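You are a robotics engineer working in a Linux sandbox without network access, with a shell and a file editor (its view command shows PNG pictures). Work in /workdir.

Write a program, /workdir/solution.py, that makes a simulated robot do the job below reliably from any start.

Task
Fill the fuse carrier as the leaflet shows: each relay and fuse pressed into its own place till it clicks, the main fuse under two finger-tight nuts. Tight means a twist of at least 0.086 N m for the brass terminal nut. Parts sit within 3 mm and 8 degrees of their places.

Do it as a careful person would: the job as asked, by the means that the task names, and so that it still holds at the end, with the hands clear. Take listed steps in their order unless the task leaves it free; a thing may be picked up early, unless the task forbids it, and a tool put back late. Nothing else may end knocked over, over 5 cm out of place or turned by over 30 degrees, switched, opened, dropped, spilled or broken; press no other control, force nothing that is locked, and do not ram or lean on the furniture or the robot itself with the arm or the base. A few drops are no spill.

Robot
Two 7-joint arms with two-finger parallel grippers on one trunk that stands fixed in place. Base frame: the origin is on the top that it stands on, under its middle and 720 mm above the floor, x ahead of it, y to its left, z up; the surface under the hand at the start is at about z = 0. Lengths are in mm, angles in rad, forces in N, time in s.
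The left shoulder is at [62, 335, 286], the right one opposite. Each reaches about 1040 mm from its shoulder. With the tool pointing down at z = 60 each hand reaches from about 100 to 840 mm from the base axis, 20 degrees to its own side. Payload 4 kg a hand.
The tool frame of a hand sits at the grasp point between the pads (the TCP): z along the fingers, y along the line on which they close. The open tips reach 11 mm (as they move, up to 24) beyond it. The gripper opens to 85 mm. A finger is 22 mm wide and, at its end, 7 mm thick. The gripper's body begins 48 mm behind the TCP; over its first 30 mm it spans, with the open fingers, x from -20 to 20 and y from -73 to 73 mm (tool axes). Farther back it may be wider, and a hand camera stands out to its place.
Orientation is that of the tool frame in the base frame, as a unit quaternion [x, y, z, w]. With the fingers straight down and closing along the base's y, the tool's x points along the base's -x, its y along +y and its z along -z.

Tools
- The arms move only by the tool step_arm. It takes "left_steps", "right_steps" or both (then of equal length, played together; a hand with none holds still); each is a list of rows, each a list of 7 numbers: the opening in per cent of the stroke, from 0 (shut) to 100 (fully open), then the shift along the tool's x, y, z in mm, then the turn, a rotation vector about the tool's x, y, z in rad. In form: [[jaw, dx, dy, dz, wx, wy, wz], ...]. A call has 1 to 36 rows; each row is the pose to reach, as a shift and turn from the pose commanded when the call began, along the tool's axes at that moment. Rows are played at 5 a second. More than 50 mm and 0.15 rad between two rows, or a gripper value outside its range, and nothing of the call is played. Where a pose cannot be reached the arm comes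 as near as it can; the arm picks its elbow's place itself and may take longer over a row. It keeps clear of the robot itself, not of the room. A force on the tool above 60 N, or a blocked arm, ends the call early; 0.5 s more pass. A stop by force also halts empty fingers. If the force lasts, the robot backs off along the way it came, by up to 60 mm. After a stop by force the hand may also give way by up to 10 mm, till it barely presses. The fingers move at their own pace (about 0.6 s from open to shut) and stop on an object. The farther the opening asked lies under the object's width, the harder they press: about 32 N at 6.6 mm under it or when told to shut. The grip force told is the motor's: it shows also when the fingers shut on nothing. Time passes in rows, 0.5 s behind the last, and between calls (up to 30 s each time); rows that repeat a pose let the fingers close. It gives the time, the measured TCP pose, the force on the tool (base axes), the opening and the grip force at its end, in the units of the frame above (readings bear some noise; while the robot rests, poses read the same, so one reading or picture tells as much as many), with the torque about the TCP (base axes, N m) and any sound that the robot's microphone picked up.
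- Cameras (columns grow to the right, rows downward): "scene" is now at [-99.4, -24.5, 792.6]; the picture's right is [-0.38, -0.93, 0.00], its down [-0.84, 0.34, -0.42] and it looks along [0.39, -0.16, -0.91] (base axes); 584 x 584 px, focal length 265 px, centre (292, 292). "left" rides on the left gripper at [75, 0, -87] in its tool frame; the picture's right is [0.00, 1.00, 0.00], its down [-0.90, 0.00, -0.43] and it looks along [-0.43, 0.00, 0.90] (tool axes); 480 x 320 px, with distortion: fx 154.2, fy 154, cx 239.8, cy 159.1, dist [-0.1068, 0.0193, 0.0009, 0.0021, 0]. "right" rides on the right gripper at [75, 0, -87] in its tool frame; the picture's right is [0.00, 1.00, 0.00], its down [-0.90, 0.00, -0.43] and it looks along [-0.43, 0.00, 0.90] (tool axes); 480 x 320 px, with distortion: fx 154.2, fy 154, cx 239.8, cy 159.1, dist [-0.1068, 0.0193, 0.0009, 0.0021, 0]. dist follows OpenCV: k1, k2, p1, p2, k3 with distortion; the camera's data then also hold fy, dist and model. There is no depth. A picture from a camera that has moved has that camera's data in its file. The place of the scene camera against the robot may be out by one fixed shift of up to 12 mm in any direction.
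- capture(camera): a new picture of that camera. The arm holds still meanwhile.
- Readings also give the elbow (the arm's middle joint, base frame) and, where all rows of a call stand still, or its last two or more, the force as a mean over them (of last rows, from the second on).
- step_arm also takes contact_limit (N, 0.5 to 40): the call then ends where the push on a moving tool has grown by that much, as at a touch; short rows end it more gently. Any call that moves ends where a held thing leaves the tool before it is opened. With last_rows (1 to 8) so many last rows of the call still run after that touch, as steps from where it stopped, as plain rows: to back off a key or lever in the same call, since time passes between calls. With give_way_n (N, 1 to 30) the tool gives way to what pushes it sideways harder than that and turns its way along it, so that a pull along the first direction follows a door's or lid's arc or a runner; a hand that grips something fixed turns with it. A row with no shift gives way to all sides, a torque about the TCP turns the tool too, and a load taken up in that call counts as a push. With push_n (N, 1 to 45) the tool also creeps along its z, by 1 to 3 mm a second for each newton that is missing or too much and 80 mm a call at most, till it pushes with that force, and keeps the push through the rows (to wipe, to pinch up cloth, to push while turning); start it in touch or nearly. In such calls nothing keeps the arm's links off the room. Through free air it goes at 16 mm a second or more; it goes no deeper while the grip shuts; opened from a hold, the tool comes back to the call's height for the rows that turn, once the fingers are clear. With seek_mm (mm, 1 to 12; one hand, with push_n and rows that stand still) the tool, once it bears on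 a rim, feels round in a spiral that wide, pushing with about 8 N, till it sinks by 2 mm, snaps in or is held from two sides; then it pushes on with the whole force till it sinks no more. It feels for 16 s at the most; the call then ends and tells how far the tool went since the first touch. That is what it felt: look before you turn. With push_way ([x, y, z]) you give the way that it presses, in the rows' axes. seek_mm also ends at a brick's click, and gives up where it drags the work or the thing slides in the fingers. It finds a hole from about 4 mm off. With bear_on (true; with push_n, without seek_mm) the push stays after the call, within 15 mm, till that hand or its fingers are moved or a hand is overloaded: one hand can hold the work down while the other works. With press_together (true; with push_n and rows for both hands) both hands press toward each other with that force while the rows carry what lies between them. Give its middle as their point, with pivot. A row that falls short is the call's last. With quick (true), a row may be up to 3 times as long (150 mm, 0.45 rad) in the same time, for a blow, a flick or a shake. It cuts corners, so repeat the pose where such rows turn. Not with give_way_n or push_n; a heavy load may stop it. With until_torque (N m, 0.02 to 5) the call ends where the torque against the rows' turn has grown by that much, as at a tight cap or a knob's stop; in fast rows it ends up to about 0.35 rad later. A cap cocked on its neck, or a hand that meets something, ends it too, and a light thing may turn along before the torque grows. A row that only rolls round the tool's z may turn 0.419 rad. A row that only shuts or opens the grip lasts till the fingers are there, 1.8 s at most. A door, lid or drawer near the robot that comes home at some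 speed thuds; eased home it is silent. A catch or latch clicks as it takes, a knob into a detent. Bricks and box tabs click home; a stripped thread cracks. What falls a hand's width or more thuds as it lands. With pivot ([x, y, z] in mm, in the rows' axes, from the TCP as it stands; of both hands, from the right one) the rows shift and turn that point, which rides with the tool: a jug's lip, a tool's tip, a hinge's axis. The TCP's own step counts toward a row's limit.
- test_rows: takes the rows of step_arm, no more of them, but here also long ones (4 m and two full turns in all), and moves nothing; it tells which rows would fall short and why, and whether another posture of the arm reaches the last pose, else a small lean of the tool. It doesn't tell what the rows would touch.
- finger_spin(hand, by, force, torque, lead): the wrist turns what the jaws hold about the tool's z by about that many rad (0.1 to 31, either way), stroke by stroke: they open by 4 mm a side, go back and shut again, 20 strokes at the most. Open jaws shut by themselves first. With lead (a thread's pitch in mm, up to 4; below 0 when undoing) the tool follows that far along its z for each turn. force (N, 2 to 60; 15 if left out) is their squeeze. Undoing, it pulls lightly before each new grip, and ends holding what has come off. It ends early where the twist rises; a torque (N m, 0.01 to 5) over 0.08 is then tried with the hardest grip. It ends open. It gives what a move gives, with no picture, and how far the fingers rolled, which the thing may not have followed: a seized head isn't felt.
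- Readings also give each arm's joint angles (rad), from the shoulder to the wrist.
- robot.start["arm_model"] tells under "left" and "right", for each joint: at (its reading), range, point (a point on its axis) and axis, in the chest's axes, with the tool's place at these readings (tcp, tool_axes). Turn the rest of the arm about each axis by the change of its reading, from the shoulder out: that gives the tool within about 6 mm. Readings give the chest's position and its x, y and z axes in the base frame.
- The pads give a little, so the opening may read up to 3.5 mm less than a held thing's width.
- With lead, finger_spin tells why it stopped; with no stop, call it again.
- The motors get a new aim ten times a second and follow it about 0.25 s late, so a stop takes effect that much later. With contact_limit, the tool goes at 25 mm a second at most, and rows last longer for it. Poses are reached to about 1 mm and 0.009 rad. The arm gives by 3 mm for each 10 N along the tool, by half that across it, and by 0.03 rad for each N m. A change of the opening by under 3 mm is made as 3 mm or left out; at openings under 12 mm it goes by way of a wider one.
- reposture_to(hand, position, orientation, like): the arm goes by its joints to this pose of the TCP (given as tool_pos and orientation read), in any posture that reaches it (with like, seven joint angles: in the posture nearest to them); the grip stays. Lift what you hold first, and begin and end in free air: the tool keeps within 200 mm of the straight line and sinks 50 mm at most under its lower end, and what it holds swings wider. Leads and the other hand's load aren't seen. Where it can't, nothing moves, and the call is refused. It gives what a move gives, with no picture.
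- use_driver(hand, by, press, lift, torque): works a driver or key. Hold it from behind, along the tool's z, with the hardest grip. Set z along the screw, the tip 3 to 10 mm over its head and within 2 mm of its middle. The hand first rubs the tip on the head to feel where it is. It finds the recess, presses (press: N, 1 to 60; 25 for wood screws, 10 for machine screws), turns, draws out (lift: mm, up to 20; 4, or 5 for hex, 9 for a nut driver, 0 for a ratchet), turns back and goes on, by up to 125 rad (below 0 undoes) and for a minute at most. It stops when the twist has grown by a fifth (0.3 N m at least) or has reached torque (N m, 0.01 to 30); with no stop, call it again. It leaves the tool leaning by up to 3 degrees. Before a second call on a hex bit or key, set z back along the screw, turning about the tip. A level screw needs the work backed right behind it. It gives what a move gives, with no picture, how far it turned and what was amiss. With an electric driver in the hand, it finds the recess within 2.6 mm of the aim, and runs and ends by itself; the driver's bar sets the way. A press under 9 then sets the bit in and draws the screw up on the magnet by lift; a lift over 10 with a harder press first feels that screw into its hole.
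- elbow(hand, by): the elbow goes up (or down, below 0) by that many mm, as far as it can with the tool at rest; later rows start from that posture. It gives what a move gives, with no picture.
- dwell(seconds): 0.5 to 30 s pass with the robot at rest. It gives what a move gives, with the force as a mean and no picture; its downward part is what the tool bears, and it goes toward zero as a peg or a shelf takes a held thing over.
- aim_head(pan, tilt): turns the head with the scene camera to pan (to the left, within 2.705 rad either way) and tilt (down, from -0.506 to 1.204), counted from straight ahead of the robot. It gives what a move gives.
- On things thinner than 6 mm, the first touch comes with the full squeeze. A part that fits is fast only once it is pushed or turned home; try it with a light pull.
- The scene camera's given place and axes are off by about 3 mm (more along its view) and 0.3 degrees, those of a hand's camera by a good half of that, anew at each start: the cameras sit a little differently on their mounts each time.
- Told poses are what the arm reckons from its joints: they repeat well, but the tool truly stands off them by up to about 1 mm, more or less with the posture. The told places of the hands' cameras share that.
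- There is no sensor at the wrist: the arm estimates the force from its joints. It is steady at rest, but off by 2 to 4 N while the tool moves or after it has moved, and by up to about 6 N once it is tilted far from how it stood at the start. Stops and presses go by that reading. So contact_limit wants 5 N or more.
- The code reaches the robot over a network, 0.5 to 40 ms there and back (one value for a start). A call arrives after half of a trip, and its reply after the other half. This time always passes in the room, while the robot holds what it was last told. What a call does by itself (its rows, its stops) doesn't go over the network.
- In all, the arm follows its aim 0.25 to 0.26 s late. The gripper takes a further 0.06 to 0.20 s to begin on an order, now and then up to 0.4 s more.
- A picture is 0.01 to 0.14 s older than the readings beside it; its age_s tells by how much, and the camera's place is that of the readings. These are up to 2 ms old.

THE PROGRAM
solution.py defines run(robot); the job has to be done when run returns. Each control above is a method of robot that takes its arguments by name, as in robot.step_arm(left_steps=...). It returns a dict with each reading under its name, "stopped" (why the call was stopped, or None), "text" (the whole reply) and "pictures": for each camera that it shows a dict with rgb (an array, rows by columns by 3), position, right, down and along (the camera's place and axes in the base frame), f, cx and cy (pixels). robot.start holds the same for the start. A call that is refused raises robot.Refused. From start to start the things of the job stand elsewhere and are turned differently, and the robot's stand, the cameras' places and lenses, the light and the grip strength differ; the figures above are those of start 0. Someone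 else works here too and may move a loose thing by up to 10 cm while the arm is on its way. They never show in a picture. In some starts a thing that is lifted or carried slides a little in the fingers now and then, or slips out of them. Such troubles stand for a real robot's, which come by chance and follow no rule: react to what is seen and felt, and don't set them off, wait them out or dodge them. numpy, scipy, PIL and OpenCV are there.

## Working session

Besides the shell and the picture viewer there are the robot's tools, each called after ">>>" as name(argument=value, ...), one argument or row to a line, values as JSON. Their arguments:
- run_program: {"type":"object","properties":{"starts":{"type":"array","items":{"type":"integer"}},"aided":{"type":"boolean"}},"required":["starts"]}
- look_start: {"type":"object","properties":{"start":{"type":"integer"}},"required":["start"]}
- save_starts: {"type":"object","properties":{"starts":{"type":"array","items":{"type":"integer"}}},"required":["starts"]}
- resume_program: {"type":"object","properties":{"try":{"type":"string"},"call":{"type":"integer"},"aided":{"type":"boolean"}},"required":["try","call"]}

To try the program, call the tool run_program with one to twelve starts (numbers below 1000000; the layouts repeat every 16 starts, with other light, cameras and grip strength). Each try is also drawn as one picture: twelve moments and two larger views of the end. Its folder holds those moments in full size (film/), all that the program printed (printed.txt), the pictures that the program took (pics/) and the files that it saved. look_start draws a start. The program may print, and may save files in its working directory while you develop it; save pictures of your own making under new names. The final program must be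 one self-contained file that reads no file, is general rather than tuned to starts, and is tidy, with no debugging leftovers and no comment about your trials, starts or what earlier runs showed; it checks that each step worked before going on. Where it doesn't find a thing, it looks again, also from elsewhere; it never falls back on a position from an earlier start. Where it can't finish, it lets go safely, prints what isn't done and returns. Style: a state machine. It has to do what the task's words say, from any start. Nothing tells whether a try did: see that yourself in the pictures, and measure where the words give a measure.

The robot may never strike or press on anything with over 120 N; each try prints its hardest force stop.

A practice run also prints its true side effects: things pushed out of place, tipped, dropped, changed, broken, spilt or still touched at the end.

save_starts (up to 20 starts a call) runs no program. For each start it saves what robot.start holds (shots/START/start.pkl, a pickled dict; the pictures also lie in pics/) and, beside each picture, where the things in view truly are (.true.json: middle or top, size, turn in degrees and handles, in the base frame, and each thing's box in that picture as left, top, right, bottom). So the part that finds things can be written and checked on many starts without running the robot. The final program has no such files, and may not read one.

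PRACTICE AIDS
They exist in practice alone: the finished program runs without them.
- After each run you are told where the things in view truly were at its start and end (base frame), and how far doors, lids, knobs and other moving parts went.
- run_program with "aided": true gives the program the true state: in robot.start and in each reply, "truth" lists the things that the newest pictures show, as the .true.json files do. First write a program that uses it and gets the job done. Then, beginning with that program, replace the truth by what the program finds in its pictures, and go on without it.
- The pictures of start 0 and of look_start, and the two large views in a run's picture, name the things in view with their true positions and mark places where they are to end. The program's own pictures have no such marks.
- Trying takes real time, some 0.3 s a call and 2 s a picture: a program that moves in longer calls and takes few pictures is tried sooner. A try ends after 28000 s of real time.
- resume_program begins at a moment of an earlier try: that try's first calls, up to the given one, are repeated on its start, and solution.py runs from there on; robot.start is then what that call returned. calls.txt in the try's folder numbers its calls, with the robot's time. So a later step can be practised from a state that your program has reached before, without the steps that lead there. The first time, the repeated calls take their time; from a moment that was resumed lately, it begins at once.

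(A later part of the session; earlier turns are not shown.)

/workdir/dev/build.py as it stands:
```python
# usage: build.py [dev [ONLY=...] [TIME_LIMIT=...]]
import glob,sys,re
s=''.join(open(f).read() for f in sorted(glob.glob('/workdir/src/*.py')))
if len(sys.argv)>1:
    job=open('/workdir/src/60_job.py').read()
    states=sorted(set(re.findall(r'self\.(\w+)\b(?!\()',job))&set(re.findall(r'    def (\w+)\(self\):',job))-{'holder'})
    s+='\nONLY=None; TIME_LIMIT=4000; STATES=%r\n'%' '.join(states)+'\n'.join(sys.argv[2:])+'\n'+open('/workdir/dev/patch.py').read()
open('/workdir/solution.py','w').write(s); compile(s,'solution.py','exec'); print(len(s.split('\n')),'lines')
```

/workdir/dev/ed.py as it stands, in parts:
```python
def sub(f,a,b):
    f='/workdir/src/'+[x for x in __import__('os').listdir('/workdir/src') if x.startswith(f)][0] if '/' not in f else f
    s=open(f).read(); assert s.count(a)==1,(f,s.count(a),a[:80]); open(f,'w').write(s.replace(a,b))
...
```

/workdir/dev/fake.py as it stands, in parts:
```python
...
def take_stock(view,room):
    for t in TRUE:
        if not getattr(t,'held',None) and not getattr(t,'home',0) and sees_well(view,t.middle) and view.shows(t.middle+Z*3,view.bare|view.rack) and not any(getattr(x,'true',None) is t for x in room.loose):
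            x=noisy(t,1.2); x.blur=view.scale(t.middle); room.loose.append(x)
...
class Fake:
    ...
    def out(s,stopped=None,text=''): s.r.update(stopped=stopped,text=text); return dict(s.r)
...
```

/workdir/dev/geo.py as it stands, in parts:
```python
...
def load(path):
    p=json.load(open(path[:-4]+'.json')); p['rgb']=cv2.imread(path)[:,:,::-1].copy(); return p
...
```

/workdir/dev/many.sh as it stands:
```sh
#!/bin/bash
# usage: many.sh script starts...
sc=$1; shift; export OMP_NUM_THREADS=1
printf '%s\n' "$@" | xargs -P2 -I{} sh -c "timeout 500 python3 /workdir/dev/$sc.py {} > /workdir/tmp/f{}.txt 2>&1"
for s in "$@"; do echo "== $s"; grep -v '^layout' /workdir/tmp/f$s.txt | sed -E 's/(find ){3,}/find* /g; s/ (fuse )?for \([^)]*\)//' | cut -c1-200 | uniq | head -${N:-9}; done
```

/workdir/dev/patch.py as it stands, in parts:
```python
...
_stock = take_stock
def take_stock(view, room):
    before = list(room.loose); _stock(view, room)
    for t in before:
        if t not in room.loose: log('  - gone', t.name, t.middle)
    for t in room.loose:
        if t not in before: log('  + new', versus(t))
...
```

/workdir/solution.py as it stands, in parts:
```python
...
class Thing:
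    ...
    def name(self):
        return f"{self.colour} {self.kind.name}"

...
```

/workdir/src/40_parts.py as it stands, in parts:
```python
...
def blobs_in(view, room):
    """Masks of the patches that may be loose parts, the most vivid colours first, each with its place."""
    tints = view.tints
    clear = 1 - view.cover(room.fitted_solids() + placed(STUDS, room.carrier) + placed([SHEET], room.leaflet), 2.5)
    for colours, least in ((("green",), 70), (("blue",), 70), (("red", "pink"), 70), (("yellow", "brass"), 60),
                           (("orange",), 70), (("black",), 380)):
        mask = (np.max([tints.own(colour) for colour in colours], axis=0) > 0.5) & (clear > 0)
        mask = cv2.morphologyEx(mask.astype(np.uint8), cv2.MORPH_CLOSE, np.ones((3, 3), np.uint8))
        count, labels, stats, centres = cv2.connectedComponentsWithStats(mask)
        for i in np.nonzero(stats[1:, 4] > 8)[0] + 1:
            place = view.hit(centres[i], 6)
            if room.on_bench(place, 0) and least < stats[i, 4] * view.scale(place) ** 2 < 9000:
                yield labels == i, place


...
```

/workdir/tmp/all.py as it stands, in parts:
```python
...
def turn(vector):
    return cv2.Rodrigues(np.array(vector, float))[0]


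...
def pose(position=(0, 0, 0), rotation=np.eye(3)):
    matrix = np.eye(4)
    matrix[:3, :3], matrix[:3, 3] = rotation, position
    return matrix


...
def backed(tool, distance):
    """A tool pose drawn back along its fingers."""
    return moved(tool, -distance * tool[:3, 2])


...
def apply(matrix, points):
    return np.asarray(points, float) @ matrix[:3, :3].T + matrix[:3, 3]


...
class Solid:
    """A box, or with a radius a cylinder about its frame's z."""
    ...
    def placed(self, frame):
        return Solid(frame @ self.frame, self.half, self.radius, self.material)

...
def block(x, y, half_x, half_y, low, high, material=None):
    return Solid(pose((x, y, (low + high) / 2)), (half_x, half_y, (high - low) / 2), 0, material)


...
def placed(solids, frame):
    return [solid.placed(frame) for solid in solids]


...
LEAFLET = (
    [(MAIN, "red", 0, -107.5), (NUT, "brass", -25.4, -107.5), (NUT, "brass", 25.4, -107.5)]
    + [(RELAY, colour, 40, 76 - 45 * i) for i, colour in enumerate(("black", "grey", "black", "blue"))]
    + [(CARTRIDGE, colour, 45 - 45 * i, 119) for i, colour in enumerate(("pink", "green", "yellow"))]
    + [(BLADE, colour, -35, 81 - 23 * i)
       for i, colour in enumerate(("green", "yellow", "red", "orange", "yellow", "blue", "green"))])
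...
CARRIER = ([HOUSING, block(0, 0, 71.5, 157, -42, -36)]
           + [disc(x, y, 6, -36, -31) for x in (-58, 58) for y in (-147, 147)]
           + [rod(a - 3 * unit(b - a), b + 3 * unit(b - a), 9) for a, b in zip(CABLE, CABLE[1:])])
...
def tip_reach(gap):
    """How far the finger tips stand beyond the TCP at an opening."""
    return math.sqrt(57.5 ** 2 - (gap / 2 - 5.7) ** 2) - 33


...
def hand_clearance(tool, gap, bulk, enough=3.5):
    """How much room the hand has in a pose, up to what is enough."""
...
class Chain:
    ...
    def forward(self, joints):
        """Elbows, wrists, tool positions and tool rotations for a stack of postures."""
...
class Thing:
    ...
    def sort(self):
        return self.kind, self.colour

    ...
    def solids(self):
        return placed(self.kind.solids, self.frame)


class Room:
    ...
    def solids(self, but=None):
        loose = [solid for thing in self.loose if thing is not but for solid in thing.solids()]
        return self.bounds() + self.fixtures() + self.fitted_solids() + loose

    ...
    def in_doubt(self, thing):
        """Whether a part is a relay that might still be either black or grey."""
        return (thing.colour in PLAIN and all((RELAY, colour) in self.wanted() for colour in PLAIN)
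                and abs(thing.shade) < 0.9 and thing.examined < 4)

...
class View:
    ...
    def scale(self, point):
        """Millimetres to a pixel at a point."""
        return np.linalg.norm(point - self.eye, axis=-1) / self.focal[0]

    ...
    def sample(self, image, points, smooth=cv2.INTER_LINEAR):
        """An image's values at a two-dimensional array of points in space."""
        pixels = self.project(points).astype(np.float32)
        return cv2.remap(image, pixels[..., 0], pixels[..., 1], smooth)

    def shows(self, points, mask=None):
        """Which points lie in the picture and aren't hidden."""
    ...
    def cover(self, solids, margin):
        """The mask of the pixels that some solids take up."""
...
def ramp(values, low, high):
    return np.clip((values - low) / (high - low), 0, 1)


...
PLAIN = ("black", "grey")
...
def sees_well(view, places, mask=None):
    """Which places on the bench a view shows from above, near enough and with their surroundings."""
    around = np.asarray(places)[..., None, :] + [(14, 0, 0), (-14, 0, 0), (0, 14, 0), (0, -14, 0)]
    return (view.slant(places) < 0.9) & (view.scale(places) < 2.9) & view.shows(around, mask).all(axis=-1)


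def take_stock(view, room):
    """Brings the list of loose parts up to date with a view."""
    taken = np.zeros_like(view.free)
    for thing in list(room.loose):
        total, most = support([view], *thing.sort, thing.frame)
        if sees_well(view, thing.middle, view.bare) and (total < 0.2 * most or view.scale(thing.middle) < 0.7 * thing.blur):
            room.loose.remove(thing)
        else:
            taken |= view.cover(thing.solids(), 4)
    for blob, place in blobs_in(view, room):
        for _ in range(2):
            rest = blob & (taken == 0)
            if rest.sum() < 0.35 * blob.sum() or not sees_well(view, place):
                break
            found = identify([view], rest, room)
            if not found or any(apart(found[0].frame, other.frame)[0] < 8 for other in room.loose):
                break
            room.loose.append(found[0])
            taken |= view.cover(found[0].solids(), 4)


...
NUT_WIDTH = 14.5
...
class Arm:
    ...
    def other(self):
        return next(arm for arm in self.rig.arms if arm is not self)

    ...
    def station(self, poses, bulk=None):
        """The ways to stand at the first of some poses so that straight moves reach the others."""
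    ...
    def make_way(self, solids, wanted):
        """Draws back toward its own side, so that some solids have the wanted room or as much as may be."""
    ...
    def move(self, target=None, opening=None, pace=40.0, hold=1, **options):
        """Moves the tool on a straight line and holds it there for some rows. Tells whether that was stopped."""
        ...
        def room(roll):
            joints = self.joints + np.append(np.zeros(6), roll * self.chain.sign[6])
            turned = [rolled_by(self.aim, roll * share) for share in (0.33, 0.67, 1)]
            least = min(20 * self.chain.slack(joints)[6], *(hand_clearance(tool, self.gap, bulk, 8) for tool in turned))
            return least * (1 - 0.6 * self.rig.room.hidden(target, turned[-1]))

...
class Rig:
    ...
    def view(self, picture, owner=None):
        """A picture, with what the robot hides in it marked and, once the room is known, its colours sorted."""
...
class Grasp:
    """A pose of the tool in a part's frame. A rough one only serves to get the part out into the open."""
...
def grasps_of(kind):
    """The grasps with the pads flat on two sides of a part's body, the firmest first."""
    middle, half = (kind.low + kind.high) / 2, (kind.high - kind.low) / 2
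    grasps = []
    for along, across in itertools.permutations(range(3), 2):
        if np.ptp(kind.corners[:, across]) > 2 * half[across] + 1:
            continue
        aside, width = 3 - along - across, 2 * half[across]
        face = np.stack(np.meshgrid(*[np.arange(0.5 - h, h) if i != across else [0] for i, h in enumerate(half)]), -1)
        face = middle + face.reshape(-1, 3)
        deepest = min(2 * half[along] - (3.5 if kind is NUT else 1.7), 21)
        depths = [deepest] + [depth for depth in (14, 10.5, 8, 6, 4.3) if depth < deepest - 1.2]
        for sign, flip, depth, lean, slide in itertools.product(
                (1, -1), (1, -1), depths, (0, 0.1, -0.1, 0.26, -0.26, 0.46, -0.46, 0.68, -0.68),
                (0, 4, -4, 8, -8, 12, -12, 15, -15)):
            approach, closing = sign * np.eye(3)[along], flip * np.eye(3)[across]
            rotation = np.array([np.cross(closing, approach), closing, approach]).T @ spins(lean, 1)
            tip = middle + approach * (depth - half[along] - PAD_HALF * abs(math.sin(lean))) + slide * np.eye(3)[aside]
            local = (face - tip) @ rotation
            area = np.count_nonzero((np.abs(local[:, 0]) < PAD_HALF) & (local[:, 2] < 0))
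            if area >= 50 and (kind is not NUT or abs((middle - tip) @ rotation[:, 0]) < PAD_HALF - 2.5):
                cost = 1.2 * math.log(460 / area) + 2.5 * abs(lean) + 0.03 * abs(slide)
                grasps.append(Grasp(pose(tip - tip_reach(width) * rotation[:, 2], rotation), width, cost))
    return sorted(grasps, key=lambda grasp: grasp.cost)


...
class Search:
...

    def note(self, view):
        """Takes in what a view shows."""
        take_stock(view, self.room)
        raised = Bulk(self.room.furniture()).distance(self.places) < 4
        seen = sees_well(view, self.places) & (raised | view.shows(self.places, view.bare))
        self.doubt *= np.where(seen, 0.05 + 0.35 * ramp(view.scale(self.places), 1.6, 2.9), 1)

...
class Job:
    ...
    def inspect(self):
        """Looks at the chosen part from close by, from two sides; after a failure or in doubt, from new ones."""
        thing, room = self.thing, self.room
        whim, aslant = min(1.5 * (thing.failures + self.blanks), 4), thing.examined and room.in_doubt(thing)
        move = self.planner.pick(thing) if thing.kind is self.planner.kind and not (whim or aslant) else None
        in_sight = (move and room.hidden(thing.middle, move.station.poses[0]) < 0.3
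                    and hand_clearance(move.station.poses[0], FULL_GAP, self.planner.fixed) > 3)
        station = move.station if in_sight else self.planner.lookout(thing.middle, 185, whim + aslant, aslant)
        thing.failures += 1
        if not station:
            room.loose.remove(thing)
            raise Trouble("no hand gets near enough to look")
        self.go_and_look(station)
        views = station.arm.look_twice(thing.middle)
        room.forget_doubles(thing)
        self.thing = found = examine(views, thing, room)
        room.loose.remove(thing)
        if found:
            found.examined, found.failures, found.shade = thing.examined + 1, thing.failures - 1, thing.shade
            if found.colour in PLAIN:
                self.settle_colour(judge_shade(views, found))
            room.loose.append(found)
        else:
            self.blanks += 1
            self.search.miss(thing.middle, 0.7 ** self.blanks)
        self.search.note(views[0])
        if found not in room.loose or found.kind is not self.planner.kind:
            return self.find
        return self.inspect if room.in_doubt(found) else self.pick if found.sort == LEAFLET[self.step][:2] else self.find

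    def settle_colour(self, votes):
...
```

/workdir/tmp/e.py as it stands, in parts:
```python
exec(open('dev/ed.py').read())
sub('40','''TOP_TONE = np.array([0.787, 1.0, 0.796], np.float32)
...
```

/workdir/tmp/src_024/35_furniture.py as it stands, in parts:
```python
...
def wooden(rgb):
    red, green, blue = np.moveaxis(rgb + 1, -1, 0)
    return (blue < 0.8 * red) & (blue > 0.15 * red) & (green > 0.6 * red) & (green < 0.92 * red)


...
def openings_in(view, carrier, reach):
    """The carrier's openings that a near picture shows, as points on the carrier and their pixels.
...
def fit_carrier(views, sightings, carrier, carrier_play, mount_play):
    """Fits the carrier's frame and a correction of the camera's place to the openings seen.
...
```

```bash
cd /workdir && cp -r src tmp/src_029pre && python3 - <<'E'
exec(open('dev/ed.py').read())
sub('55','''    def note(self, view):
        """Takes in what a view shows."""
        take_stock(view, self.room)''','''    def note(self, view, sure=None):
        """Takes in what a view shows."""
        take_stock(view, self.room, sure)''')
sub('40','''def take_stock(view, room):
    """Brings the list of loose parts up to date with a view."""''','''def take_stock(view, room, sure=None):
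    """Brings the list of loose parts up to date with a view; a part that is sure stays on it."""''')
sub('40','''        if sees_well(view, thing.middle, view.bare) and (total < 0.2 * most or view.scale(thing.middle) < 0.7 * thing.blur):
            room.loose.remove(thing)''','''        outdated = total < 0.2 * most or view.scale(thing.middle) < 0.7 * thing.blur
        if outdated and thing is not sure and sees_well(view, thing.middle, view.bare):
            room.loose.remove(thing)''')
sub('60','''        self.search.note(views[0])
        if found not in room.loose or found.kind is not self.planner.kind:
            return self.find
        return self.inspect if room.in_doubt(found) else self.pick if found.sort == LEAFLET[self.step][:2] else self.find
''','''        self.search.note(views[0], found)
        if not found or found.kind is not self.planner.kind:
            return self.find
        if room.in_doubt(found):
            return self.inspect
        return self.pick if found.sort == LEAFLET[self.step][:2] else self.find
''')
E
awk 'length>120{print FILENAME":"FNR": "$0}' src/*.py; sed -n 78,90p src/35_furniture.py; sed -n 105,116p src/35_furniture.py; grep -n "take_stock\|note(" dev/patch.py dev/fake.py
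```

```text
src/15_shapes.py:150:             + [block(0, 0, 20, 66 + 0.1 * gap, -85, -48), block(0, 0, 22, 45, -100, -85), block(0, 0, 41, 45, -145, -100),
src/35_furniture.py:83:     sights = [(view, wooden(view.rgb).astype(np.float32), view.free > view.cover(placed(CARRIER, carrier), 2), Z * depth)
src/35_furniture.py:113:         return cv2.matchTemplate((ramp(darkness, 0.1, 0.6) * view.shows(grid)).astype(np.float32), pattern, cv2.TM_CCORR)
src/40_parts.py:170:             across, down = (view.sample(slope, apply(trial, local)[None], cv2.INTER_CUBIC)[0] for slope in view.tints.slopes)
src/40_parts.py:440:     """The views' votes on whether a lying relay is grey or black. Glare and shadow, which mislead, keep a vote small."""
src/45_arm.py:110:         elbow, wrist, tcp, rotation = (part[0] for part in self.chain.forward(self.joints if joints is None else joints))
src/45_arm.py:170:         """All the distances that a stack of postures has to keep. Under a lower ceiling the tool stays over the bench."""
src/45_arm.py:215:         parts = [Solid(thing.frame, np.ptp(thing.kind.corners, axis=0) / 2) for thing in [*room.loose, *room.fitted.values()]]
src/45_arm.py:251:         """Moves through postures, in stretches over which the tool keeps near a straight line. Tells whether it got through."""
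src/45_arm.py:307:                 self.other.make_way([solid for joints in swept for solid in self.solids(joints)], 150 if self.load else 80)
src/45_arm.py:351:         self.move(target, hold=hold, push_n=abs(force), push_way=(-np.sign(force) * self.aim[2, :3]).tolist(), **options)
src/50_plan.py:55:     for yaw, lean, slide, lift in itertools.product(np.arange(24) * math.pi / 12, leans, (0, 6, -6, 12, -12), (1.7, 4.5, 7.7)):
src/50_plan.py:182:             grasp = Grasp(backed(pose(turn(Y * lean) @ outward * 6.5 - 0.5 * Z, rotation), tip_reach(NUT_WIDTH)), NUT_WIDTH)
src/50_plan.py:199:         return min(filter(None, moves), key=lambda move: move.cost + move.station.cost() + 20 * move.grasp.lean, default=None)
src/50_plan.py:271:         tools = sorted((one for one in tools if hand_clearance(backed(one[1], -1), 0, bulk) > 1.5), key=lambda one: one[0])
src/50_plan.py:310:                 cost = frame[2, 3] / 90 + 1.5 * ramp(below, 70, 10) - (1.5 if giver.load.colour in PLAIN else 0.6) * sight
src/60_job.py:297:         seen = fit_carrier([view], [openings_in(view, carrier, 0)], carrier, (1.2, 1.2, 0.3, 0, 0, 0.006), np.zeros(6))[0]
src/60_job.py:342:         """Pushes down ever harder till a click comes or the part is at the bottom; then eases off, for the arm is a spring.
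src/60_job.py:368:         """Feels with the shut finger tips for a part that stands in its socket, and pushes it home or takes it out again."""
    """The rack's frame: the wooden block beside the carrier."""
    step = 1.0 if min(view.eye[2] for view in views) < 500 else 2.0
    x, y = np.arange(-70, 70.1, step), np.arange(-96, 96.1, step)
    inner = np.outer(soft_box(x, RACK.half[0], 1.5), soft_box(y, RACK.half[1], 1.5))
    template = ((2 * inner - 1) / inner.sum()).astype(np.float32)
    sights = [(view, wooden(view.rgb).astype(np.float32), view.free > view.cover(placed(CARRIER, carrier), 2), Z * depth)
              for view in views for depth in (0, RACK_HEIGHT)]

    def score_map(grid):
        seen = np.array([view.shows(grid - down, mask) for view, _, mask, down in sights])
        wood = np.array([view.sample(image, grid - down) for view, image, _, down in sights])
        votes = (2 * np.where(seen, wood, 1).min(axis=0) - 1) * seen.any(axis=0)
        return cv2.matchTemplate(votes.astype(np.float32), template, cv2.TM_CCORR)
    grey = view.rgb.mean(axis=2)
    x, y = np.arange(-62, 62.1), np.arange(-80, 135.1)
    pattern = sum(np.outer(soft_box(x - ox, hx, 1), soft_box(y - oy, hy, 1)) for ox, oy, hx, hy in OPENINGS[3:])
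    pattern = (pattern - blurred(pattern, 4)).astype(np.float32)

    def score_map(grid):
        flat = view.sample(grey, grid) + 4
        darkness = 1 - flat / (cv2.medianBlur(flat.clip(0, 255).astype(np.uint8), 15) + 1.0)
        return cv2.matchTemplate((ramp(darkness, 0.1, 0.6) * view.shows(grid)).astype(np.float32), pattern, cv2.TM_CCORR)

    if reach:
        frames = [twisted(carrier, Z * yaw) for yaw in np.radians(np.arange(-4.5, 4.6, 1.5))]
dev/patch.py:47:_stock = take_stock
dev/patch.py:48:def take_stock(view, room):
dev/fake.py:37:def take_stock(view,room):
```

```bash
cd /workdir && python3 - <<'E'
exec(open('dev/ed.py').read())
sub('15','''            + [block(0, 0, 20, 66 + 0.1 * gap, -85, -48), block(0, 0, 22, 45, -100, -85), block(0, 0, 41, 45, -145, -100),
               block(-41, 0, 14, 19, -119, -81), block(55, 0, 15, 8, -125, -100), block(86, 0, 18, 14, -114, -80)])''',
'''            + [block(0, 0, 20, 66 + 0.1 * gap, -85, -48), block(0, 0, 22, 45, -100, -85),
               block(0, 0, 41, 45, -145, -100), block(-41, 0, 14, 19, -119, -81),
               block(55, 0, 15, 8, -125, -100), block(86, 0, 18, 14, -114, -80)])''')
sub('35','''    sights = [(view, wooden(view.rgb).astype(np.float32), view.free > view.cover(placed(CARRIER, carrier), 2), Z * depth)
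''','''    solids = placed(CARRIER, carrier)
    sights = [(view, wooden(view.rgb).astype(np.float32), view.free > view.cover(solids, 2), Z * depth)
''')
sub('35','''        return cv2.matchTemplate((ramp(darkness, 0.1, 0.6) * view.shows(grid)).astype(np.float32), pattern, cv2.TM_CCORR)
''','''        dark = ramp(darkness, 0.1, 0.6) * view.shows(grid)
        return cv2.matchTemplate(dark.astype(np.float32), pattern, cv2.TM_CCORR)
''')
sub('40','''            across, down = (view.sample(slope, apply(trial, local)[None], cv2.INTER_CUBIC)[0] for slope in view.tints.slopes)
''','''            places = apply(trial, local)[None]
            across, down = (view.sample(slope, places, cv2.INTER_CUBIC)[0] for slope in view.tints.slopes)
''')
sub('40','''    """The views' votes on whether a lying relay is grey or black. Glare and shadow, which mislead, keep a vote small."""''',
'''    """The views' votes on whether a lying relay is grey or black. Glare and shadow mislead, so a vote stays small."""''')
sub('45','''        elbow, wrist, tcp, rotation = (part[0] for part in self.chain.forward(self.joints if joints is None else joints))
''','''        posture = self.joints if joints is None else joints
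        elbow, wrist, tcp, rotation = (part[0] for part in self.chain.forward(posture))
''')
sub('45','''"""All the distances that a stack of postures has to keep. Under a lower ceiling the tool stays over the bench."""''',
'''"""All the distances that a stack of postures has to keep. A lower ceiling keeps the tool over the bench."""''')
sub('45','''        parts = [Solid(thing.frame, np.ptp(thing.kind.corners, axis=0) / 2) for thing in [*room.loose, *room.fitted.values()]]
''','''        things = [*room.loose, *room.fitted.values()]
        parts = [Solid(thing.frame, np.ptp(thing.kind.corners, axis=0) / 2) for thing in things]
''')
sub('45','''"""Moves through postures, in stretches over which the tool keeps near a straight line. Tells whether it got through."""''',
'''"""Moves through postures, in stretches that keep the tool near a straight line. Tells whether it arrived."""''')
sub('45','''                self.other.make_way([solid for joints in swept for solid in self.solids(joints)], 150 if self.load else 80)
''','''                solids = [solid for joints in swept for solid in self.solids(joints)]
                self.other.make_way(solids, 150 if self.load else 80)
''')
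sub('45','''        self.move(target, hold=hold, push_n=abs(force), push_way=(-np.sign(force) * self.aim[2, :3]).tolist(), **options)
''','''        way = -np.sign(force) * self.aim[2, :3]
        self.move(target, hold=hold, push_n=abs(force), push_way=way.tolist(), **options)
''')
sub('50','''    grasps = []
    for yaw, lean, slide, lift in itertools.product(np.arange(24) * math.pi / 12, leans, (0, 6, -6, 12, -12), (1.7, 4.5, 7.7)):
''','''    grasps, yaws = [], np.arange(24) * math.pi / 12
    for yaw, lean, slide, lift in itertools.product(yaws, leans, (0, 6, -6, 12, -12), (1.7, 4.5, 7.7)):
''')
sub('50','''            grasp = Grasp(backed(pose(turn(Y * lean) @ outward * 6.5 - 0.5 * Z, rotation), tip_reach(NUT_WIDTH)), NUT_WIDTH)
''','''            tips = pose(turn(Y * lean) @ outward * 6.5 - 0.5 * Z, rotation)
            grasp = Grasp(backed(tips, tip_reach(NUT_WIDTH)), NUT_WIDTH)
''')
sub('50','''        return min(filter(None, moves), key=lambda move: move.cost + move.station.cost() + 20 * move.grasp.lean, default=None)
''','''        moves = filter(None, moves)
        return min(moves, key=lambda move: move.cost + move.station.cost() + 20 * move.grasp.lean, default=None)
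''')
sub('50','''        tools = sorted((one for one in tools if hand_clearance(backed(one[1], -1), 0, bulk) > 1.5), key=lambda one: one[0])
''','''        tools = [(cost, tool) for cost, tool in tools if hand_clearance(backed(tool, -1), 0, bulk) > 1.5]
        tools.sort(key=lambda option: option[0])
''')
sub('50','''                cost = frame[2, 3] / 90 + 1.5 * ramp(below, 70, 10) - (1.5 if giver.load.colour in PLAIN else 0.6) * sight
''','''                sight *= 1.5 if giver.load.colour in PLAIN else 0.6
                cost = frame[2, 3] / 90 + 1.5 * ramp(below, 70, 10) - sight
''')
sub('60','''        seen = fit_carrier([view], [openings_in(view, carrier, 0)], carrier, (1.2, 1.2, 0.3, 0, 0, 0.006), np.zeros(6))[0]
''','''        sighting = openings_in(view, carrier, 0)
        seen, _ = fit_carrier([view], [sighting], carrier, (1.2, 1.2, 0.3, 0, 0, 0.006), np.zeros(6))
''')
sub('60','''"""Pushes down ever harder till a click comes or the part is at the bottom; then eases off, for the arm is a spring.
''','''"""Pushes down ever harder till a click comes or the part bottoms; then eases off, for the arm is a spring.
''')
sub('60','''"""Feels with the shut finger tips for a part that stands in its socket, and pushes it home or takes it out again."""''',
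'''"""Feels with the shut finger tips for a part that stands in its socket; pushes it home or takes it out."""''')
E
awk 'length>120{print FILENAME":"FNR": "$0}' src/*.py; sed -n 40,60p dev/patch.py; sed -n 35,40p dev/fake.py; cat src/35_furniture.py | sed -n 1,159p
```

```text
               readings={k: v for k, v in self.rig.readings.items() if k not in ('pictures', 'truth')},
               arms=[(a.mount_error, a.top_colour, a.load and plain_thing(a.load), a.grip) for a in self.rig.arms],
               room=(room.bench, room.carrier, room.leaflet, room.rack, [plain_thing(t) for t in room.loose], list(room.fitted)),
               thing=G.job.thing and plain_thing(G.job.thing))
    pickle.dump(rec, DUMP); DUMP.flush(); log('    #%d' % G.calls, 'look', G.n, self.hand); G.n += 1
    return p
Arm.picture = picture
_stock = take_stock
def take_stock(view, room):
    before = list(room.loose); _stock(view, room)
    for t in before:
        if t not in room.loose: log('  - gone', t.name, t.middle)
    for t in room.loose:
        if t not in before: log('  + new', versus(t))
_examine = examine
def examine(views, thing, room):
    t = _examine(views, thing, room); log('  examine', thing.name, thing.middle, '->', t and versus(t)); return t
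_mg = Job.measure_grip
def measure_grip(self, views):
    arm = self.holder; g0 = arm.grip.copy(); _mg(self, views); d = arm.grip[:3, 3] - g0[:3, 3]
    log('  grip moved', d, 'turned', np.degrees(turn_of(arm.grip[:3, :3] @ g0[:3, :3].T)), versus(self.thing), 'x%s' % self.thing.frame[:3, 0].round(2).tolist())
def noisy(t,n):
    x=Thing(t.kind,t.colour,twisted(moved(t.frame,rng.normal(0,n,3)*(1,1,0.3)),Z*rng.normal(0,0.04*n)),0.9); x.true=t; x.others=[(RELAY,c) for c in PLAIN]*(t.colour in PLAIN); return x
def take_stock(view,room):
    for t in TRUE:
        if not getattr(t,'held',None) and not getattr(t,'home',0) and sees_well(view,t.middle) and view.shows(t.middle+Z*3,view.bare|view.rack) and not any(getattr(x,'true',None) is t for x in room.loose):
            x=noisy(t,1.2); x.blur=view.scale(t.middle); room.loose.append(x)
# ---------------------------------------------------------------- finding the bench, carrier, leaflet and rack

def find_bench(view):
    """Outline of the green bench top as lowest and highest x and y."""
    xs, ys = np.arange(-300, 1000, 5.0), np.arange(-1200, 1200, 5.0)
    green = (greenness(view.sample(view.rgb, level_grid(pose(), xs, ys))) > 0.09).astype(np.uint8)
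    green = cv2.morphologyEx(green, cv2.MORPH_OPEN, np.ones((9, 9), np.uint8))
    rows, columns = np.nonzero(green)
    if len(rows) < 5000:
        return None
    return np.array([[xs[rows.min()], ys[columns.min()]], [xs[rows.max()], ys[columns.max()]]])


def foreign(view, grid):
    """For points in space: 1 where the picture shows something else than the top, -1 on it, 0 where hidden."""
    return (1 - 2 * ramp(greenness(view.sample(view.rgb, grid)), 0.05, 0.12)) * view.shows(grid).astype(np.float32)


def best_match(frames, xs, ys, template_xs, template_ys, score_map):
    """The frame and score of the best match over some level frames; score_map rates all shifts on a grid."""
    best = (-np.inf, None)
    for frame in frames:
        score = score_map(level_grid(frame, xs, ys))
        i, j = np.unravel_index(score.argmax(), score.shape)
        if score[i, j] > best[0]:
            best = (score[i, j], frame @ pose((xs[i] - template_xs[0], ys[j] - template_ys[0], 0)))
    return best


def find_carrier(view, bench):
    """The carrier's frame from afar: a slab with two rows of white labels."""
    step = 3.0
    x, y = np.arange(-90, 90.1, step), np.arange(-177, 177.1, step)
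    slab = np.outer(soft_box(x, 70, 3), soft_box(y, 148, 6)).astype(np.float32)
    labels = sum(np.outer(soft_box(x - at, 4, 3), soft_box(y - 10, 80, 4)) for at in (17, -59))
    labels = labels[8:-8, 16:-16].astype(np.float32)

    def score_map(grid):
        blue = view.sample(view.rgb, grid)[8:-8, 16:-16, 2]
        return (cv2.matchTemplate(foreign(view, grid), slab, cv2.TM_CCOEFF_NORMED)
                + cv2.matchTemplate(blue, labels, cv2.TM_CCOEFF_NORMED))

    frames = [pose(Z * CARRIER_HEIGHT, turn(Z * yaw)) for yaw in np.radians(np.arange(-24, 25, 3))]
    score, frame = best_match(frames, np.arange(0, bench[1, 0] - 100, step), np.arange(*bench[:, 1], step),
                              x, y, score_map)
    return frame if score > 0.9 else None


def find_leaflet(view, room):
    """The leaflet's frame: a big pale sheet with the green top before it and on both sides."""
    sheet = level_grid(SHEET_SLOPE, np.arange(3, 200, 10.0), np.arange(-205, 206, 10.0)).reshape(1, -1, 3)
    sides = level_grid(SHEET_SLOPE, np.arange(3, 200, 10.0), (-245, -235, -225, -215, 215, 225, 235, 245))
    before = level_grid(SHEET_SLOPE, np.arange(-37, 0, 10.0), np.arange(-245, 246, 10.0))
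    around = np.hstack([sides.reshape(1, -1, 3), before.reshape(1, -1, 3)])

    def frame_at(place):
        return pose((place[0], place[1], 0), turn(Z * place[2]))

    def score(place):
        frame = frame_at(place)
        return (foreign(view, apply(frame, sheet)).sum() - foreign(view, apply(frame, around)).sum()) / sheet.shape[1]

    (_, right), (far, left) = room.bench
    starts = [(x, y, 0) for x in np.arange(room.carrier[0, 3] + 110, far - 120, 25)
              for y in np.arange(right + 260, left - 260, 40)]
    if not starts:
        return None
    place, top = climb(score, max(starts, key=score), (12, 20, 0.06), 4)
    return frame_at(place) if top > 0.5 else None


def wooden(rgb):
    red, green, blue = np.moveaxis(rgb + 1, -1, 0)
    return (blue < 0.8 * red) & (blue > 0.15 * red) & (green > 0.6 * red) & (green < 0.92 * red)


def find_rack(views, carrier):
    """The rack's frame: the wooden block beside the carrier."""
    step = 1.0 if min(view.eye[2] for view in views) < 500 else 2.0
    x, y = np.arange(-70, 70.1, step), np.arange(-96, 96.1, step)
    inner = np.outer(soft_box(x, RACK.half[0], 1.5), soft_box(y, RACK.half[1], 1.5))
    template = ((2 * inner - 1) / inner.sum()).astype(np.float32)
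    solids = placed(CARRIER, carrier)
    sights = [(view, wooden(view.rgb).astype(np.float32), view.free > view.cover(solids, 2), Z * depth)
              for view in views for depth in (0, RACK_HEIGHT)]

    def score_map(grid):
        seen = np.array([view.shows(grid - down, mask) for view, _, mask, down in sights])
        wood = np.array([view.sample(image, grid - down) for view, image, _, down in sights])
        votes = (2 * np.where(seen, wood, 1).min(axis=0) - 1) * seen.any(axis=0)
        return cv2.matchTemplate(votes.astype(np.float32), template, cv2.TM_CCORR)

    level = moved(carrier, Z * (RACK_HEIGHT - CARRIER_HEIGHT))
    score, frame = best_match([level], np.arange(-220, 220, step), np.arange(-480, 480, step), x, y, score_map)
    if score < 0.25:
        return None
    frames = [twisted(frame, Z * yaw) for yaw in np.radians(np.arange(-12, 12.1, 1))]
    return best_match(frames, np.arange(-90, 90, step), np.arange(-116, 116, step), x, y, score_map)[1]


def openings_in(view, carrier, reach):
    """The carrier's openings that a near picture shows, as points on the carrier and their pixels.

    The whole pattern is matched first, up to reach from where it is expected, then each opening on its own.
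    """
    grey = view.rgb.mean(axis=2)
    x, y = np.arange(-62, 62.1), np.arange(-80, 135.1)
    pattern = sum(np.outer(soft_box(x - ox, hx, 1), soft_box(y - oy, hy, 1)) for ox, oy, hx, hy in OPENINGS[3:])
    pattern = (pattern - blurred(pattern, 4)).astype(np.float32)

    def score_map(grid):
        flat = view.sample(grey, grid) + 4
        darkness = 1 - flat / (cv2.medianBlur(flat.clip(0, 255).astype(np.uint8), 15) + 1.0)
        dark = ramp(darkness, 0.1, 0.6) * view.shows(grid)
        return cv2.matchTemplate(dark.astype(np.float32), pattern, cv2.TM_CCORR)

    if reach:
        frames = [twisted(carrier, Z * yaw) for yaw in np.radians(np.arange(-4.5, 4.6, 1.5))]
        carrier = best_match(frames, np.arange(x[0] - reach, x[-1] + reach), np.arange(y[0] - reach, y[-1] + reach),
                             x, y, score_map)[1]
    points, pixels, step, play = [], [], 0.25, 14
    for ox, oy, hx, hy in OPENINGS:
        x, y = (np.arange(-half - 2.25, half + 2.26, step) for half in (hx, hy))
        x, y = x - x.mean(), y - y.mean()
        centre = carrier @ pose((ox, oy, 0))
        if view.scale(centre[:3, 3]) > 1.9 or not view.shows(level_grid(centre, x[[0, -1]], y[[0, -1]])).all():
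            continue
        template = (1 - np.outer(soft_box(x, hx, 1), soft_box(y, hy, 1))).astype(np.float32)
        xs, ys = (v[0] + step * np.arange(-play, len(v) + play) for v in (x, y))
        match = cv2.matchTemplate(view.sample(grey, level_grid(centre, xs, ys), cv2.INTER_CUBIC), template,
                                  cv2.TM_CCOEFF_NORMED)
        peak = np.array(np.unravel_index(match.argmax(), match.shape))
        if match.max() > 0.82 and peak.min() > 0 and peak.max() < 2 * play:
            shift = step * (np.array(ndimage.center_of_mass(np.maximum(match - match.max() + 0.02, 0))) - play)
            points.append((ox, oy, 0))
            pixels.append(view.project(apply(centre, [*shift, 0])))
    return np.array(points).reshape(-1, 3), np.array(pixels).reshape(-1, 2)


def nudged(frame, twist):
    return frame @ pose(twist[:3], turn(twist[3:]))


def fit_carrier(views, sightings, carrier, carrier_play, mount_play):
    """Fits the carrier's frame and a correction of the camera's place to the openings seen.

    The plays say how far each of the six shifts and turns may be off.
    """
    plays = np.concatenate([carrier_play, mount_play])

    def misfit(values):
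        twist = values * plays
        frame, error = nudged(carrier, twist[:6]), nudged(np.eye(4), twist[6:])
        errors = [(view.project(apply(frame, points), view.camera @ error) - pixels).ravel() / 0.25
                  for view, (points, pixels) in zip(views, sightings)]
        return np.concatenate(errors + [values])

    twist = least_squares(misfit, np.zeros(12), loss="soft_l1").x * plays
    return nudged(carrier, twist[:6]), nudged(np.eye(4), twist[6:])
```

```bash
cd /workdir && sed -i 's/^def take_stock(view, room):/def take_stock(view, room, sure=None):/; s/_stock(view, room)$/_stock(view, room, sure)/' dev/patch.py && sed -i 's/^def take_stock(view,room):/def take_stock(view,room,sure=None):/' dev/fake.py && sed -n 47,50p dev/patch.py && python3 dev/build.py && cat > dev/lint.py <<'E'
import ast,collections,sys
src=open('/workdir/solution.py').read(); t=ast.parse(src)
loads=collections.Counter()
for n in ast.walk(t):
    if isinstance(n,ast.Name) and isinstance(n.ctx,ast.Load): loads[n.id]+=1
    if isinstance(n,ast.Attribute) and isinstance(n.ctx,ast.Load): loads[n.attr]+=1
for n in t.body:
    names=[]
    if isinstance(n,(ast.FunctionDef,ast.ClassDef)): names=[n.name]
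    if isinstance(n,ast.Assign): names=[x.id for tg in n.targets for x in ast.walk(tg) if isinstance(x,ast.Name)]
    if isinstance(n,(ast.Import,ast.ImportFrom)): names=[a.asname or a.name for a in n.names]
    if isinstance(n,ast.ClassDef): names+=[m.name for m in n.body if isinstance(m,ast.FunctionDef) and not m.name.startswith('__')]
    for x in names:
        if not loads[x]: print('unused',x)
for n in ast.walk(t):
    if isinstance(n,ast.Attribute) and isinstance(n.ctx,ast.Store) and not loads[n.attr]: print('attr never read',n.attr,n.lineno)
    if isinstance(n,ast.FunctionDef):
        l={x.id for x in ast.walk(n) if isinstance(x,ast.Name) and isinstance(x.ctx,ast.Load)}
        s={x.id for x in ast.walk(n) if isinstance(x,ast.Name) and isinstance(x.ctx,ast.Store)}|{a.arg for a in n.args.args}
        for x in s-l-{'_','self'}: print('local unused',n.name,x)
import builtins
top={x.id for n in t.body if isinstance(n,ast.Assign) for tg in n.targets for x in ast.walk(tg) if isinstance(x,ast.Name)}|{n.name for n in t.body if isinstance(n,(ast.FunctionDef,ast.ClassDef))}|{a.asname or a.name for n in t.body if isinstance(n,(ast.Import,ast.ImportFrom)) for a in n.names}
def check(n):
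    s={x.id for x in ast.walk(n) if isinstance(x,ast.Name) and isinstance(x.ctx,ast.Store)}|{x.arg for x in ast.walk(n) if isinstance(x,ast.arg)}|{x.name for x in ast.walk(n) if isinstance(x,(ast.FunctionDef,ast.ExceptHandler))}
    for x in ast.walk(n):
        if isinstance(x,ast.Name) and isinstance(x.ctx,ast.Load) and x.id not in s|top and not hasattr(builtins,x.id): print('undefined',x.id,x.lineno)
for n in t.body:
    for m in (n.body if isinstance(n,ast.ClassDef) else [n]): check(m)
print('max line',max(map(len,src.split('\n'))))
E
python3 dev/lint.py; N=14 dev/many.sh fake 4 6 2>&1 | tail -12 | cut -c1-200
```

```text
_stock = take_stock
def take_stock(view, room, sure=None):
    before = list(room.loose); _stock(view, room, sure)
    for t in before:
2693 lines
local unused blobs_in count
undefined FIRST_JOINT 335
max line 120
The carrier is filled.
  sim 1852 cpu 81 284
== 6
  !! right step links -1.0 step 3 at [122.9  76.2  90.8]
  !! right repo links -12.5 step 3 at [122.9  76.2  90.8]
  9 yellow cartridge find inspect pick carry(l) park inspect pick carry(r) hand_over carry(l) line_up sim 116 cpu 8.4
  12 red blade find inspect pick carry(l) park inspect pick carry(r) hand_over carry(l) line_up sim 110 cpu 10.4
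  13 orange blade find inspect pick carry(l) park inspect pick carry(l) hand_over carry(r) line_up sim 111 cpu 6.5
  !! left repo hand-room -0.5 step 15 at [  16.1 -216.1   98.4]
  15 blue blade find inspect pick carry(l) park inspect pick carry(r) hand_over carry(l) line_up sim 122 cpu 6.1
The carrier is filled.
  sim 1845 cpu 84 284
```

```bash
cd /workdir && cat src/20_chain.py; sed -n 1,154p src/30_view.py
```

```text
# ---------------------------------------------------------------- arm kinematics

class Chain:
    """Closed-form kinematics of one arm; the first joint is the free parameter."""

    FIRST_JOINT = np.arange(-2.8, 2.81, 0.14)
    FLIP = np.diag([-1.0, -1.0, 1.0])

    def __init__(self, model, chest):
        points = np.array(model["point"] + [model["tcp"]], float)
        axes = np.array(model["axis"], float)
        for i, angle in enumerate(model["at"]):
            back = turn(-unit(axes[i]) * angle)
            points[i + 1:] = (points[i + 1:] - points[i]) @ back.T + points[i]
            axes[i + 1:] = axes[i + 1:] @ back.T
        self.sign = np.sign(axes.sum(axis=1))
        self.range = np.array(model["range"], float)
        self.shoulder = np.array([*points[0, :2], points[1, 2]]) + chest
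        self.upper, self.fore, self.hand = np.diff(points[[1, 3, 5, 7], 2])
        self.offsets = points[2, 1] - points[0, 1], points[5, 1] - points[2, 1]

    def forward(self, joints):
        """Elbows, wrists, tool positions and tool rotations for a stack of postures."""
        a = np.atleast_2d(joints) * self.sign
        r = spins(a[:, 0], 2) @ spins(a[:, 1], 1)
        elbow = self.shoulder + r[:, :, 1] * self.offsets[0]
        r = r @ spins(a[:, 2], 2)
        elbow = elbow + r @ [0, self.offsets[1], self.upper]
        r = r @ spins(a[:, 3], 1)
        wrist = elbow + r[:, :, 2] * self.fore
        r = r @ spins(a[:, 4], 2) @ spins(a[:, 5], 1) @ spins(a[:, 6], 2) @ self.FLIP
        return elbow, wrist, wrist + r[:, :, 2] * self.hand, r

    def postures(self, tool, first=FIRST_JOINT):
        """All postures within the joints' ranges that reach a tool pose."""
        a1 = np.tile(first * self.sign[0], 2)
        side = np.repeat([1.0, -1.0], len(first))
        u = (tool[:3, 3] - self.hand * tool[:3, 2] - self.shoulder) @ spins(a1, 2) - self.offsets[0] * Y
        c4 = ((u ** 2).sum(axis=1) - self.offsets[1] ** 2 - self.upper ** 2 - self.fore ** 2)
        c4 /= 2 * self.upper * self.fore
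        a4 = np.arccos(np.clip(c4, -1, 1))
        vx, vy, vz = self.fore * np.sin(a4), self.offsets[1], self.upper + self.fore * np.cos(a4)
        rest = vx ** 2 + vy ** 2 - u[:, 1] ** 2
        ok = (rest > 0) & (a4 > self.range[3, 0]) & (a4 < self.range[3, 1])
        if not ok.any():
            return np.zeros((0, 7))
        a1, a4, u, vx, vz, wx = a1[ok], a4[ok], u[ok], vx[ok], vz[ok], side[ok] * np.sqrt(rest[ok])
        a3 = np.arctan2(u[:, 1], wx) - np.arctan2(vy, vx)
        a2 = np.arctan2(u[:, 0], u[:, 2]) - np.arctan2(wx, vz)
        r = spins(a1, 2) @ spins(a2, 1) @ spins(a3, 2) @ spins(a4, 1)
        w = r.transpose(0, 2, 1) @ tool[:3, :3] @ self.FLIP
        a = np.c_[a1, a2, a3, a4, np.arctan2(w[:, 1, 2], w[:, 0, 2]),
                  np.arccos(np.clip(w[:, 2, 2], -1, 1)), np.arctan2(w[:, 2, 1], -w[:, 2, 0])]
        mirrored = a * [1, 1, 1, 1, 1, -1, 1] + [0, 0, 0, 0, math.pi, 0, math.pi]
        joints = wrap(np.vstack([a, mirrored]) * self.sign)
        return joints[self.slack(joints).min(axis=1) > 0]

    def slack(self, joints):
        """How far each joint is from its nearer end."""
        return np.minimum(joints - self.range[:, 0], self.range[:, 1] - joints)


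# ---------------------------------------------------------------- pictures

TOP_TONE = np.array([0.787, 1.0, 0.796], np.float32)    # the bench's top in white light


class View:
    """One picture with the place of its camera."""

    def __init__(self, picture, mount_error=np.eye(4)):
        axes = np.array([picture["right"], picture["down"], picture["along"]], float).T
        self.told = pose(picture["position"], Rotation.from_matrix(axes).as_matrix())
        self.camera = self.told @ mount_error
        self.rgb = picture["rgb"].astype(np.float32)
        self.focal = np.array([picture["f"], picture.get("fy", picture["f"])], float)
        self.centre = np.array([picture["cx"], picture["cy"]], float)
        self.distortion = np.array(picture.get("dist", np.zeros(5)), float)
        self.free = np.ones(self.rgb.shape[:2], np.uint8)     # not hidden by the robot
        self.bare = self.free.copy()                          # nothing but the bench's top is expected
        self.rack = np.zeros_like(self.free)                  # the wooden rack is expected
        self.rack_top = self.rack.copy()                      # and surely its top
        self.tints = None

    @property
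    def eye(self):
        return self.camera[:3, 3]

    def project(self, points, camera=None):
        camera = self.camera if camera is None else camera
        local = (np.asarray(points, float) - camera[:3, 3]) @ camera[:3, :3]
        depth = np.maximum(local[..., 2], 1e-3)
        x, y = np.clip(local[..., 0] / depth, -4, 4), np.clip(local[..., 1] / depth, -4, 4)
        k1, k2, p1, p2, k3 = self.distortion
        r2 = x * x + y * y
        gain = 1 + r2 * (k1 + r2 * (k2 + r2 * k3))
        return self.centre + self.focal * np.stack([x * gain + 2 * p1 * x * y + p2 * (r2 + 2 * x * x),
                                                    y * gain + p1 * (r2 + 2 * y * y) + 2 * p2 * x * y], axis=-1)

    def hit(self, pixels, height):
        """Where the rays of pixels meet a level plane."""
        lens = np.array([[self.focal[0], 0, self.centre[0]], [0, self.focal[1], self.centre[1]], [0, 0, 1]])
        pixels = np.asarray(pixels, float)
        flat = cv2.undistortPointsIter(pixels.reshape(-1, 1, 2), lens, self.distortion, None, None, (3, 30, 1e-6))
        rays = np.c_[flat[:, 0], np.ones(len(flat))] @ self.camera[:3, :3].T
        points = self.eye + rays * ((height - self.eye[2]) / np.minimum(rays[:, 2:], -1e-3))
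        return points.reshape(pixels.shape[:-1] + (3,))

    def scale(self, point):
        """Millimetres to a pixel at a point."""
        return np.linalg.norm(point - self.eye, axis=-1) / self.focal[0]

    def slant(self, point):
        """The angle from straight down at which a point is seen."""
        return np.arccos((self.eye[2] - point[..., 2]) / np.linalg.norm(self.eye - point, axis=-1))

    def sample(self, image, points, smooth=cv2.INTER_LINEAR):
        """An image's values at a two-dimensional array of points in space."""
        pixels = self.project(points).astype(np.float32)
        return cv2.remap(image, pixels[..., 0], pixels[..., 1], smooth)

    def shows(self, points, mask=None):
        """Which points lie in the picture and aren't hidden."""
        points = np.asarray(points, float)
        pixels = self.project(points).round().astype(int)
        inside = ((pixels >= 0) & (pixels < self.free.shape[::-1])).all(axis=-1)
        inside &= (points - self.eye) @ self.camera[:3, 2] > 8
        pixels[~inside] = 0
        return inside & ((self.free if mask is None else mask)[pixels[..., 1], pixels[..., 0]] > 0)

    def cover(self, solids, margin):
        """The mask of the pixels that some solids take up."""
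        mask = np.zeros_like(self.free)
        for solid in solids:
            corners = solid.corners(margin)
            low, high = np.split(corners, 2)
            cuts = np.linspace(0, 1, math.ceil(solid.half[2] / 25) + 2)[:, None, None]
            rings = low + cuts * (high - low)
            rings = rings[:, :, None] + np.arange(6)[:, None] / 6 * (np.roll(rings, 1, axis=1) - rings)[:, :, None]
            rings = rings.reshape(len(cuts), -1, 3)
            ahead = (rings - self.eye) @ self.camera[:3, 2] > 8
            pixels = np.clip(self.project(rings), -3000, 3000).round().astype(np.int32)
            for i in range(len(cuts) - 1):
                outline = pixels[i:i + 2][ahead[i:i + 2]]
                if len(outline) > 2:
                    cv2.fillConvexPoly(mask, cv2.convexHull(outline), 1)
        return mask

    def balance(self, region, colour):
        """Takes out the colour cast by the bench's top, which most of a region shows, and gives the top's colour.

        That colour from an earlier picture, if there is one, serves where little of the top shows.
        """
        pixels = self.rgb[region > 0] if region.any() else self.rgb[0]
        if colour is None:
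            lead = np.log(pixels + 4) @ (-1, 2, -1)
            colour = np.median(pixels[lead >= np.median(lead)], axis=0) + 0.1
        top = pixels[greenness(pixels * TOP_TONE * colour[1] / colour) > 0.08]
        colour = np.median(top, axis=0) + 0.1 if len(top) > 8000 else colour
        self.rgb *= TOP_TONE * colour[1] / colour
        return colour

    def expect(self, room, behind):
        """Notes where the bare top should show; behind are further solids that hide it, but no part."""
        height, width = self.free.shape
        pixels = np.stack(np.meshgrid(np.arange(2, width, 4), np.arange(2, height, 4)), axis=-1)
        on_top = room.on_bench(self.hit(pixels, 0), 8).astype(np.uint8)
        self.bare = cv2.resize(on_top, (width, height), interpolation=cv2.INTER_NEAREST)
        self.bare &= self.free & (1 - self.cover(room.furniture() + room.fitted_solids() + behind, 2.5))
        if room.rack is not None:
            self.rack = self.cover(placed([RACK], room.rack), 4)
            self.rack_top = self.cover([block(0, 0, *RACK.half[:2] - 6, 0, 0).placed(room.rack)], 0) & self.free
            self.rack_top &= 1 - self.cover(placed([HOUSING], room.carrier) + room.fitted_solids() + behind, 2.5)


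def level_grid(frame, xs, ys):
    """Points of a frame's xy plane; rows go with x, columns with y."""
    x, y = np.meshgrid(xs, ys, indexing="ij")
    return apply(frame, np.stack([x, y, np.zeros_like(x)], axis=-1))


def soft_box(offsets, half, blur):
    return 0.5 * (np.tanh((offsets + half) / blur) - np.tanh((offsets - half) / blur))


def blurred(image, sigma):
    return cv2.GaussianBlur(image, (0, 0), sigma)


def ramp(values, low, high):
    return np.clip((values - low) / (high - low), 0, 1)


def greenness(rgb):
    return (rgb[..., 1] - np.maximum(rgb[..., 0], rgb[..., 2])) / (rgb[..., 1] + 8)


def climb(score, start, steps, rounds):
    """Pattern search for the greatest score; the steps are halved once in each round."""
    best, steps = np.array(start, float), np.array(steps, float)
    top = score(best)
    for _ in range(rounds):
        for _ in range(12):
            before = top
            for step in np.diag(steps):
                for trial in (best + step, best - step):
                    value = score(trial)
                    if value > top:
                        best, top = trial, value
                        break
            if top == before:
                break
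        steps /= 2
    return best, top
```

```bash
cd /workdir && sed -i 's/count, labels, stats, centres = cv2.connectedComponentsWithStats/_, labels, stats, centres = cv2.connectedComponentsWithStats/' src/40_parts.py && python3 dev/build.py dev TIME_LIMIT=3600 && cp -r src tmp/src_029 && grep -n "TIME_LIMIT\|truth" dev/patch.py | cut -c1-170
```

```text
2779 lines
7:class G: job = None; truth = []; n = 0; state = ''; calls = 0
11:def nearest_truth(p):
12:    if not G.truth: return None
13:    return min(G.truth, key=lambda t: np.linalg.norm(np.array(t['centre']) - p))
15:    t = nearest_truth(thing.middle); f = thing.frame
38:    r = self.rig.robot.capture(camera=self.hand); G.truth = r.get('truth') or []; p = r['pictures'][self.hand]; room = self.rig.room
39:    rec = dict(n=G.n, call=G.calls, hand=self.hand, state=G.state, step=G.job.step, truth=G.truth, picture={**p, 'rgb': cv2.imencode('.png', p['rgb'])[1]},
40:               readings={k: v for k, v in self.rig.readings.items() if k not in ('pictures', 'truth')},
64:    c, m = _fit(views, sightings, carrier, a, b); t = [t for t in G.truth if 'carrier' in t['name']]
73:        if clock() > TIME_LIMIT and name not in ('report', 'finish'): return self.report
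```

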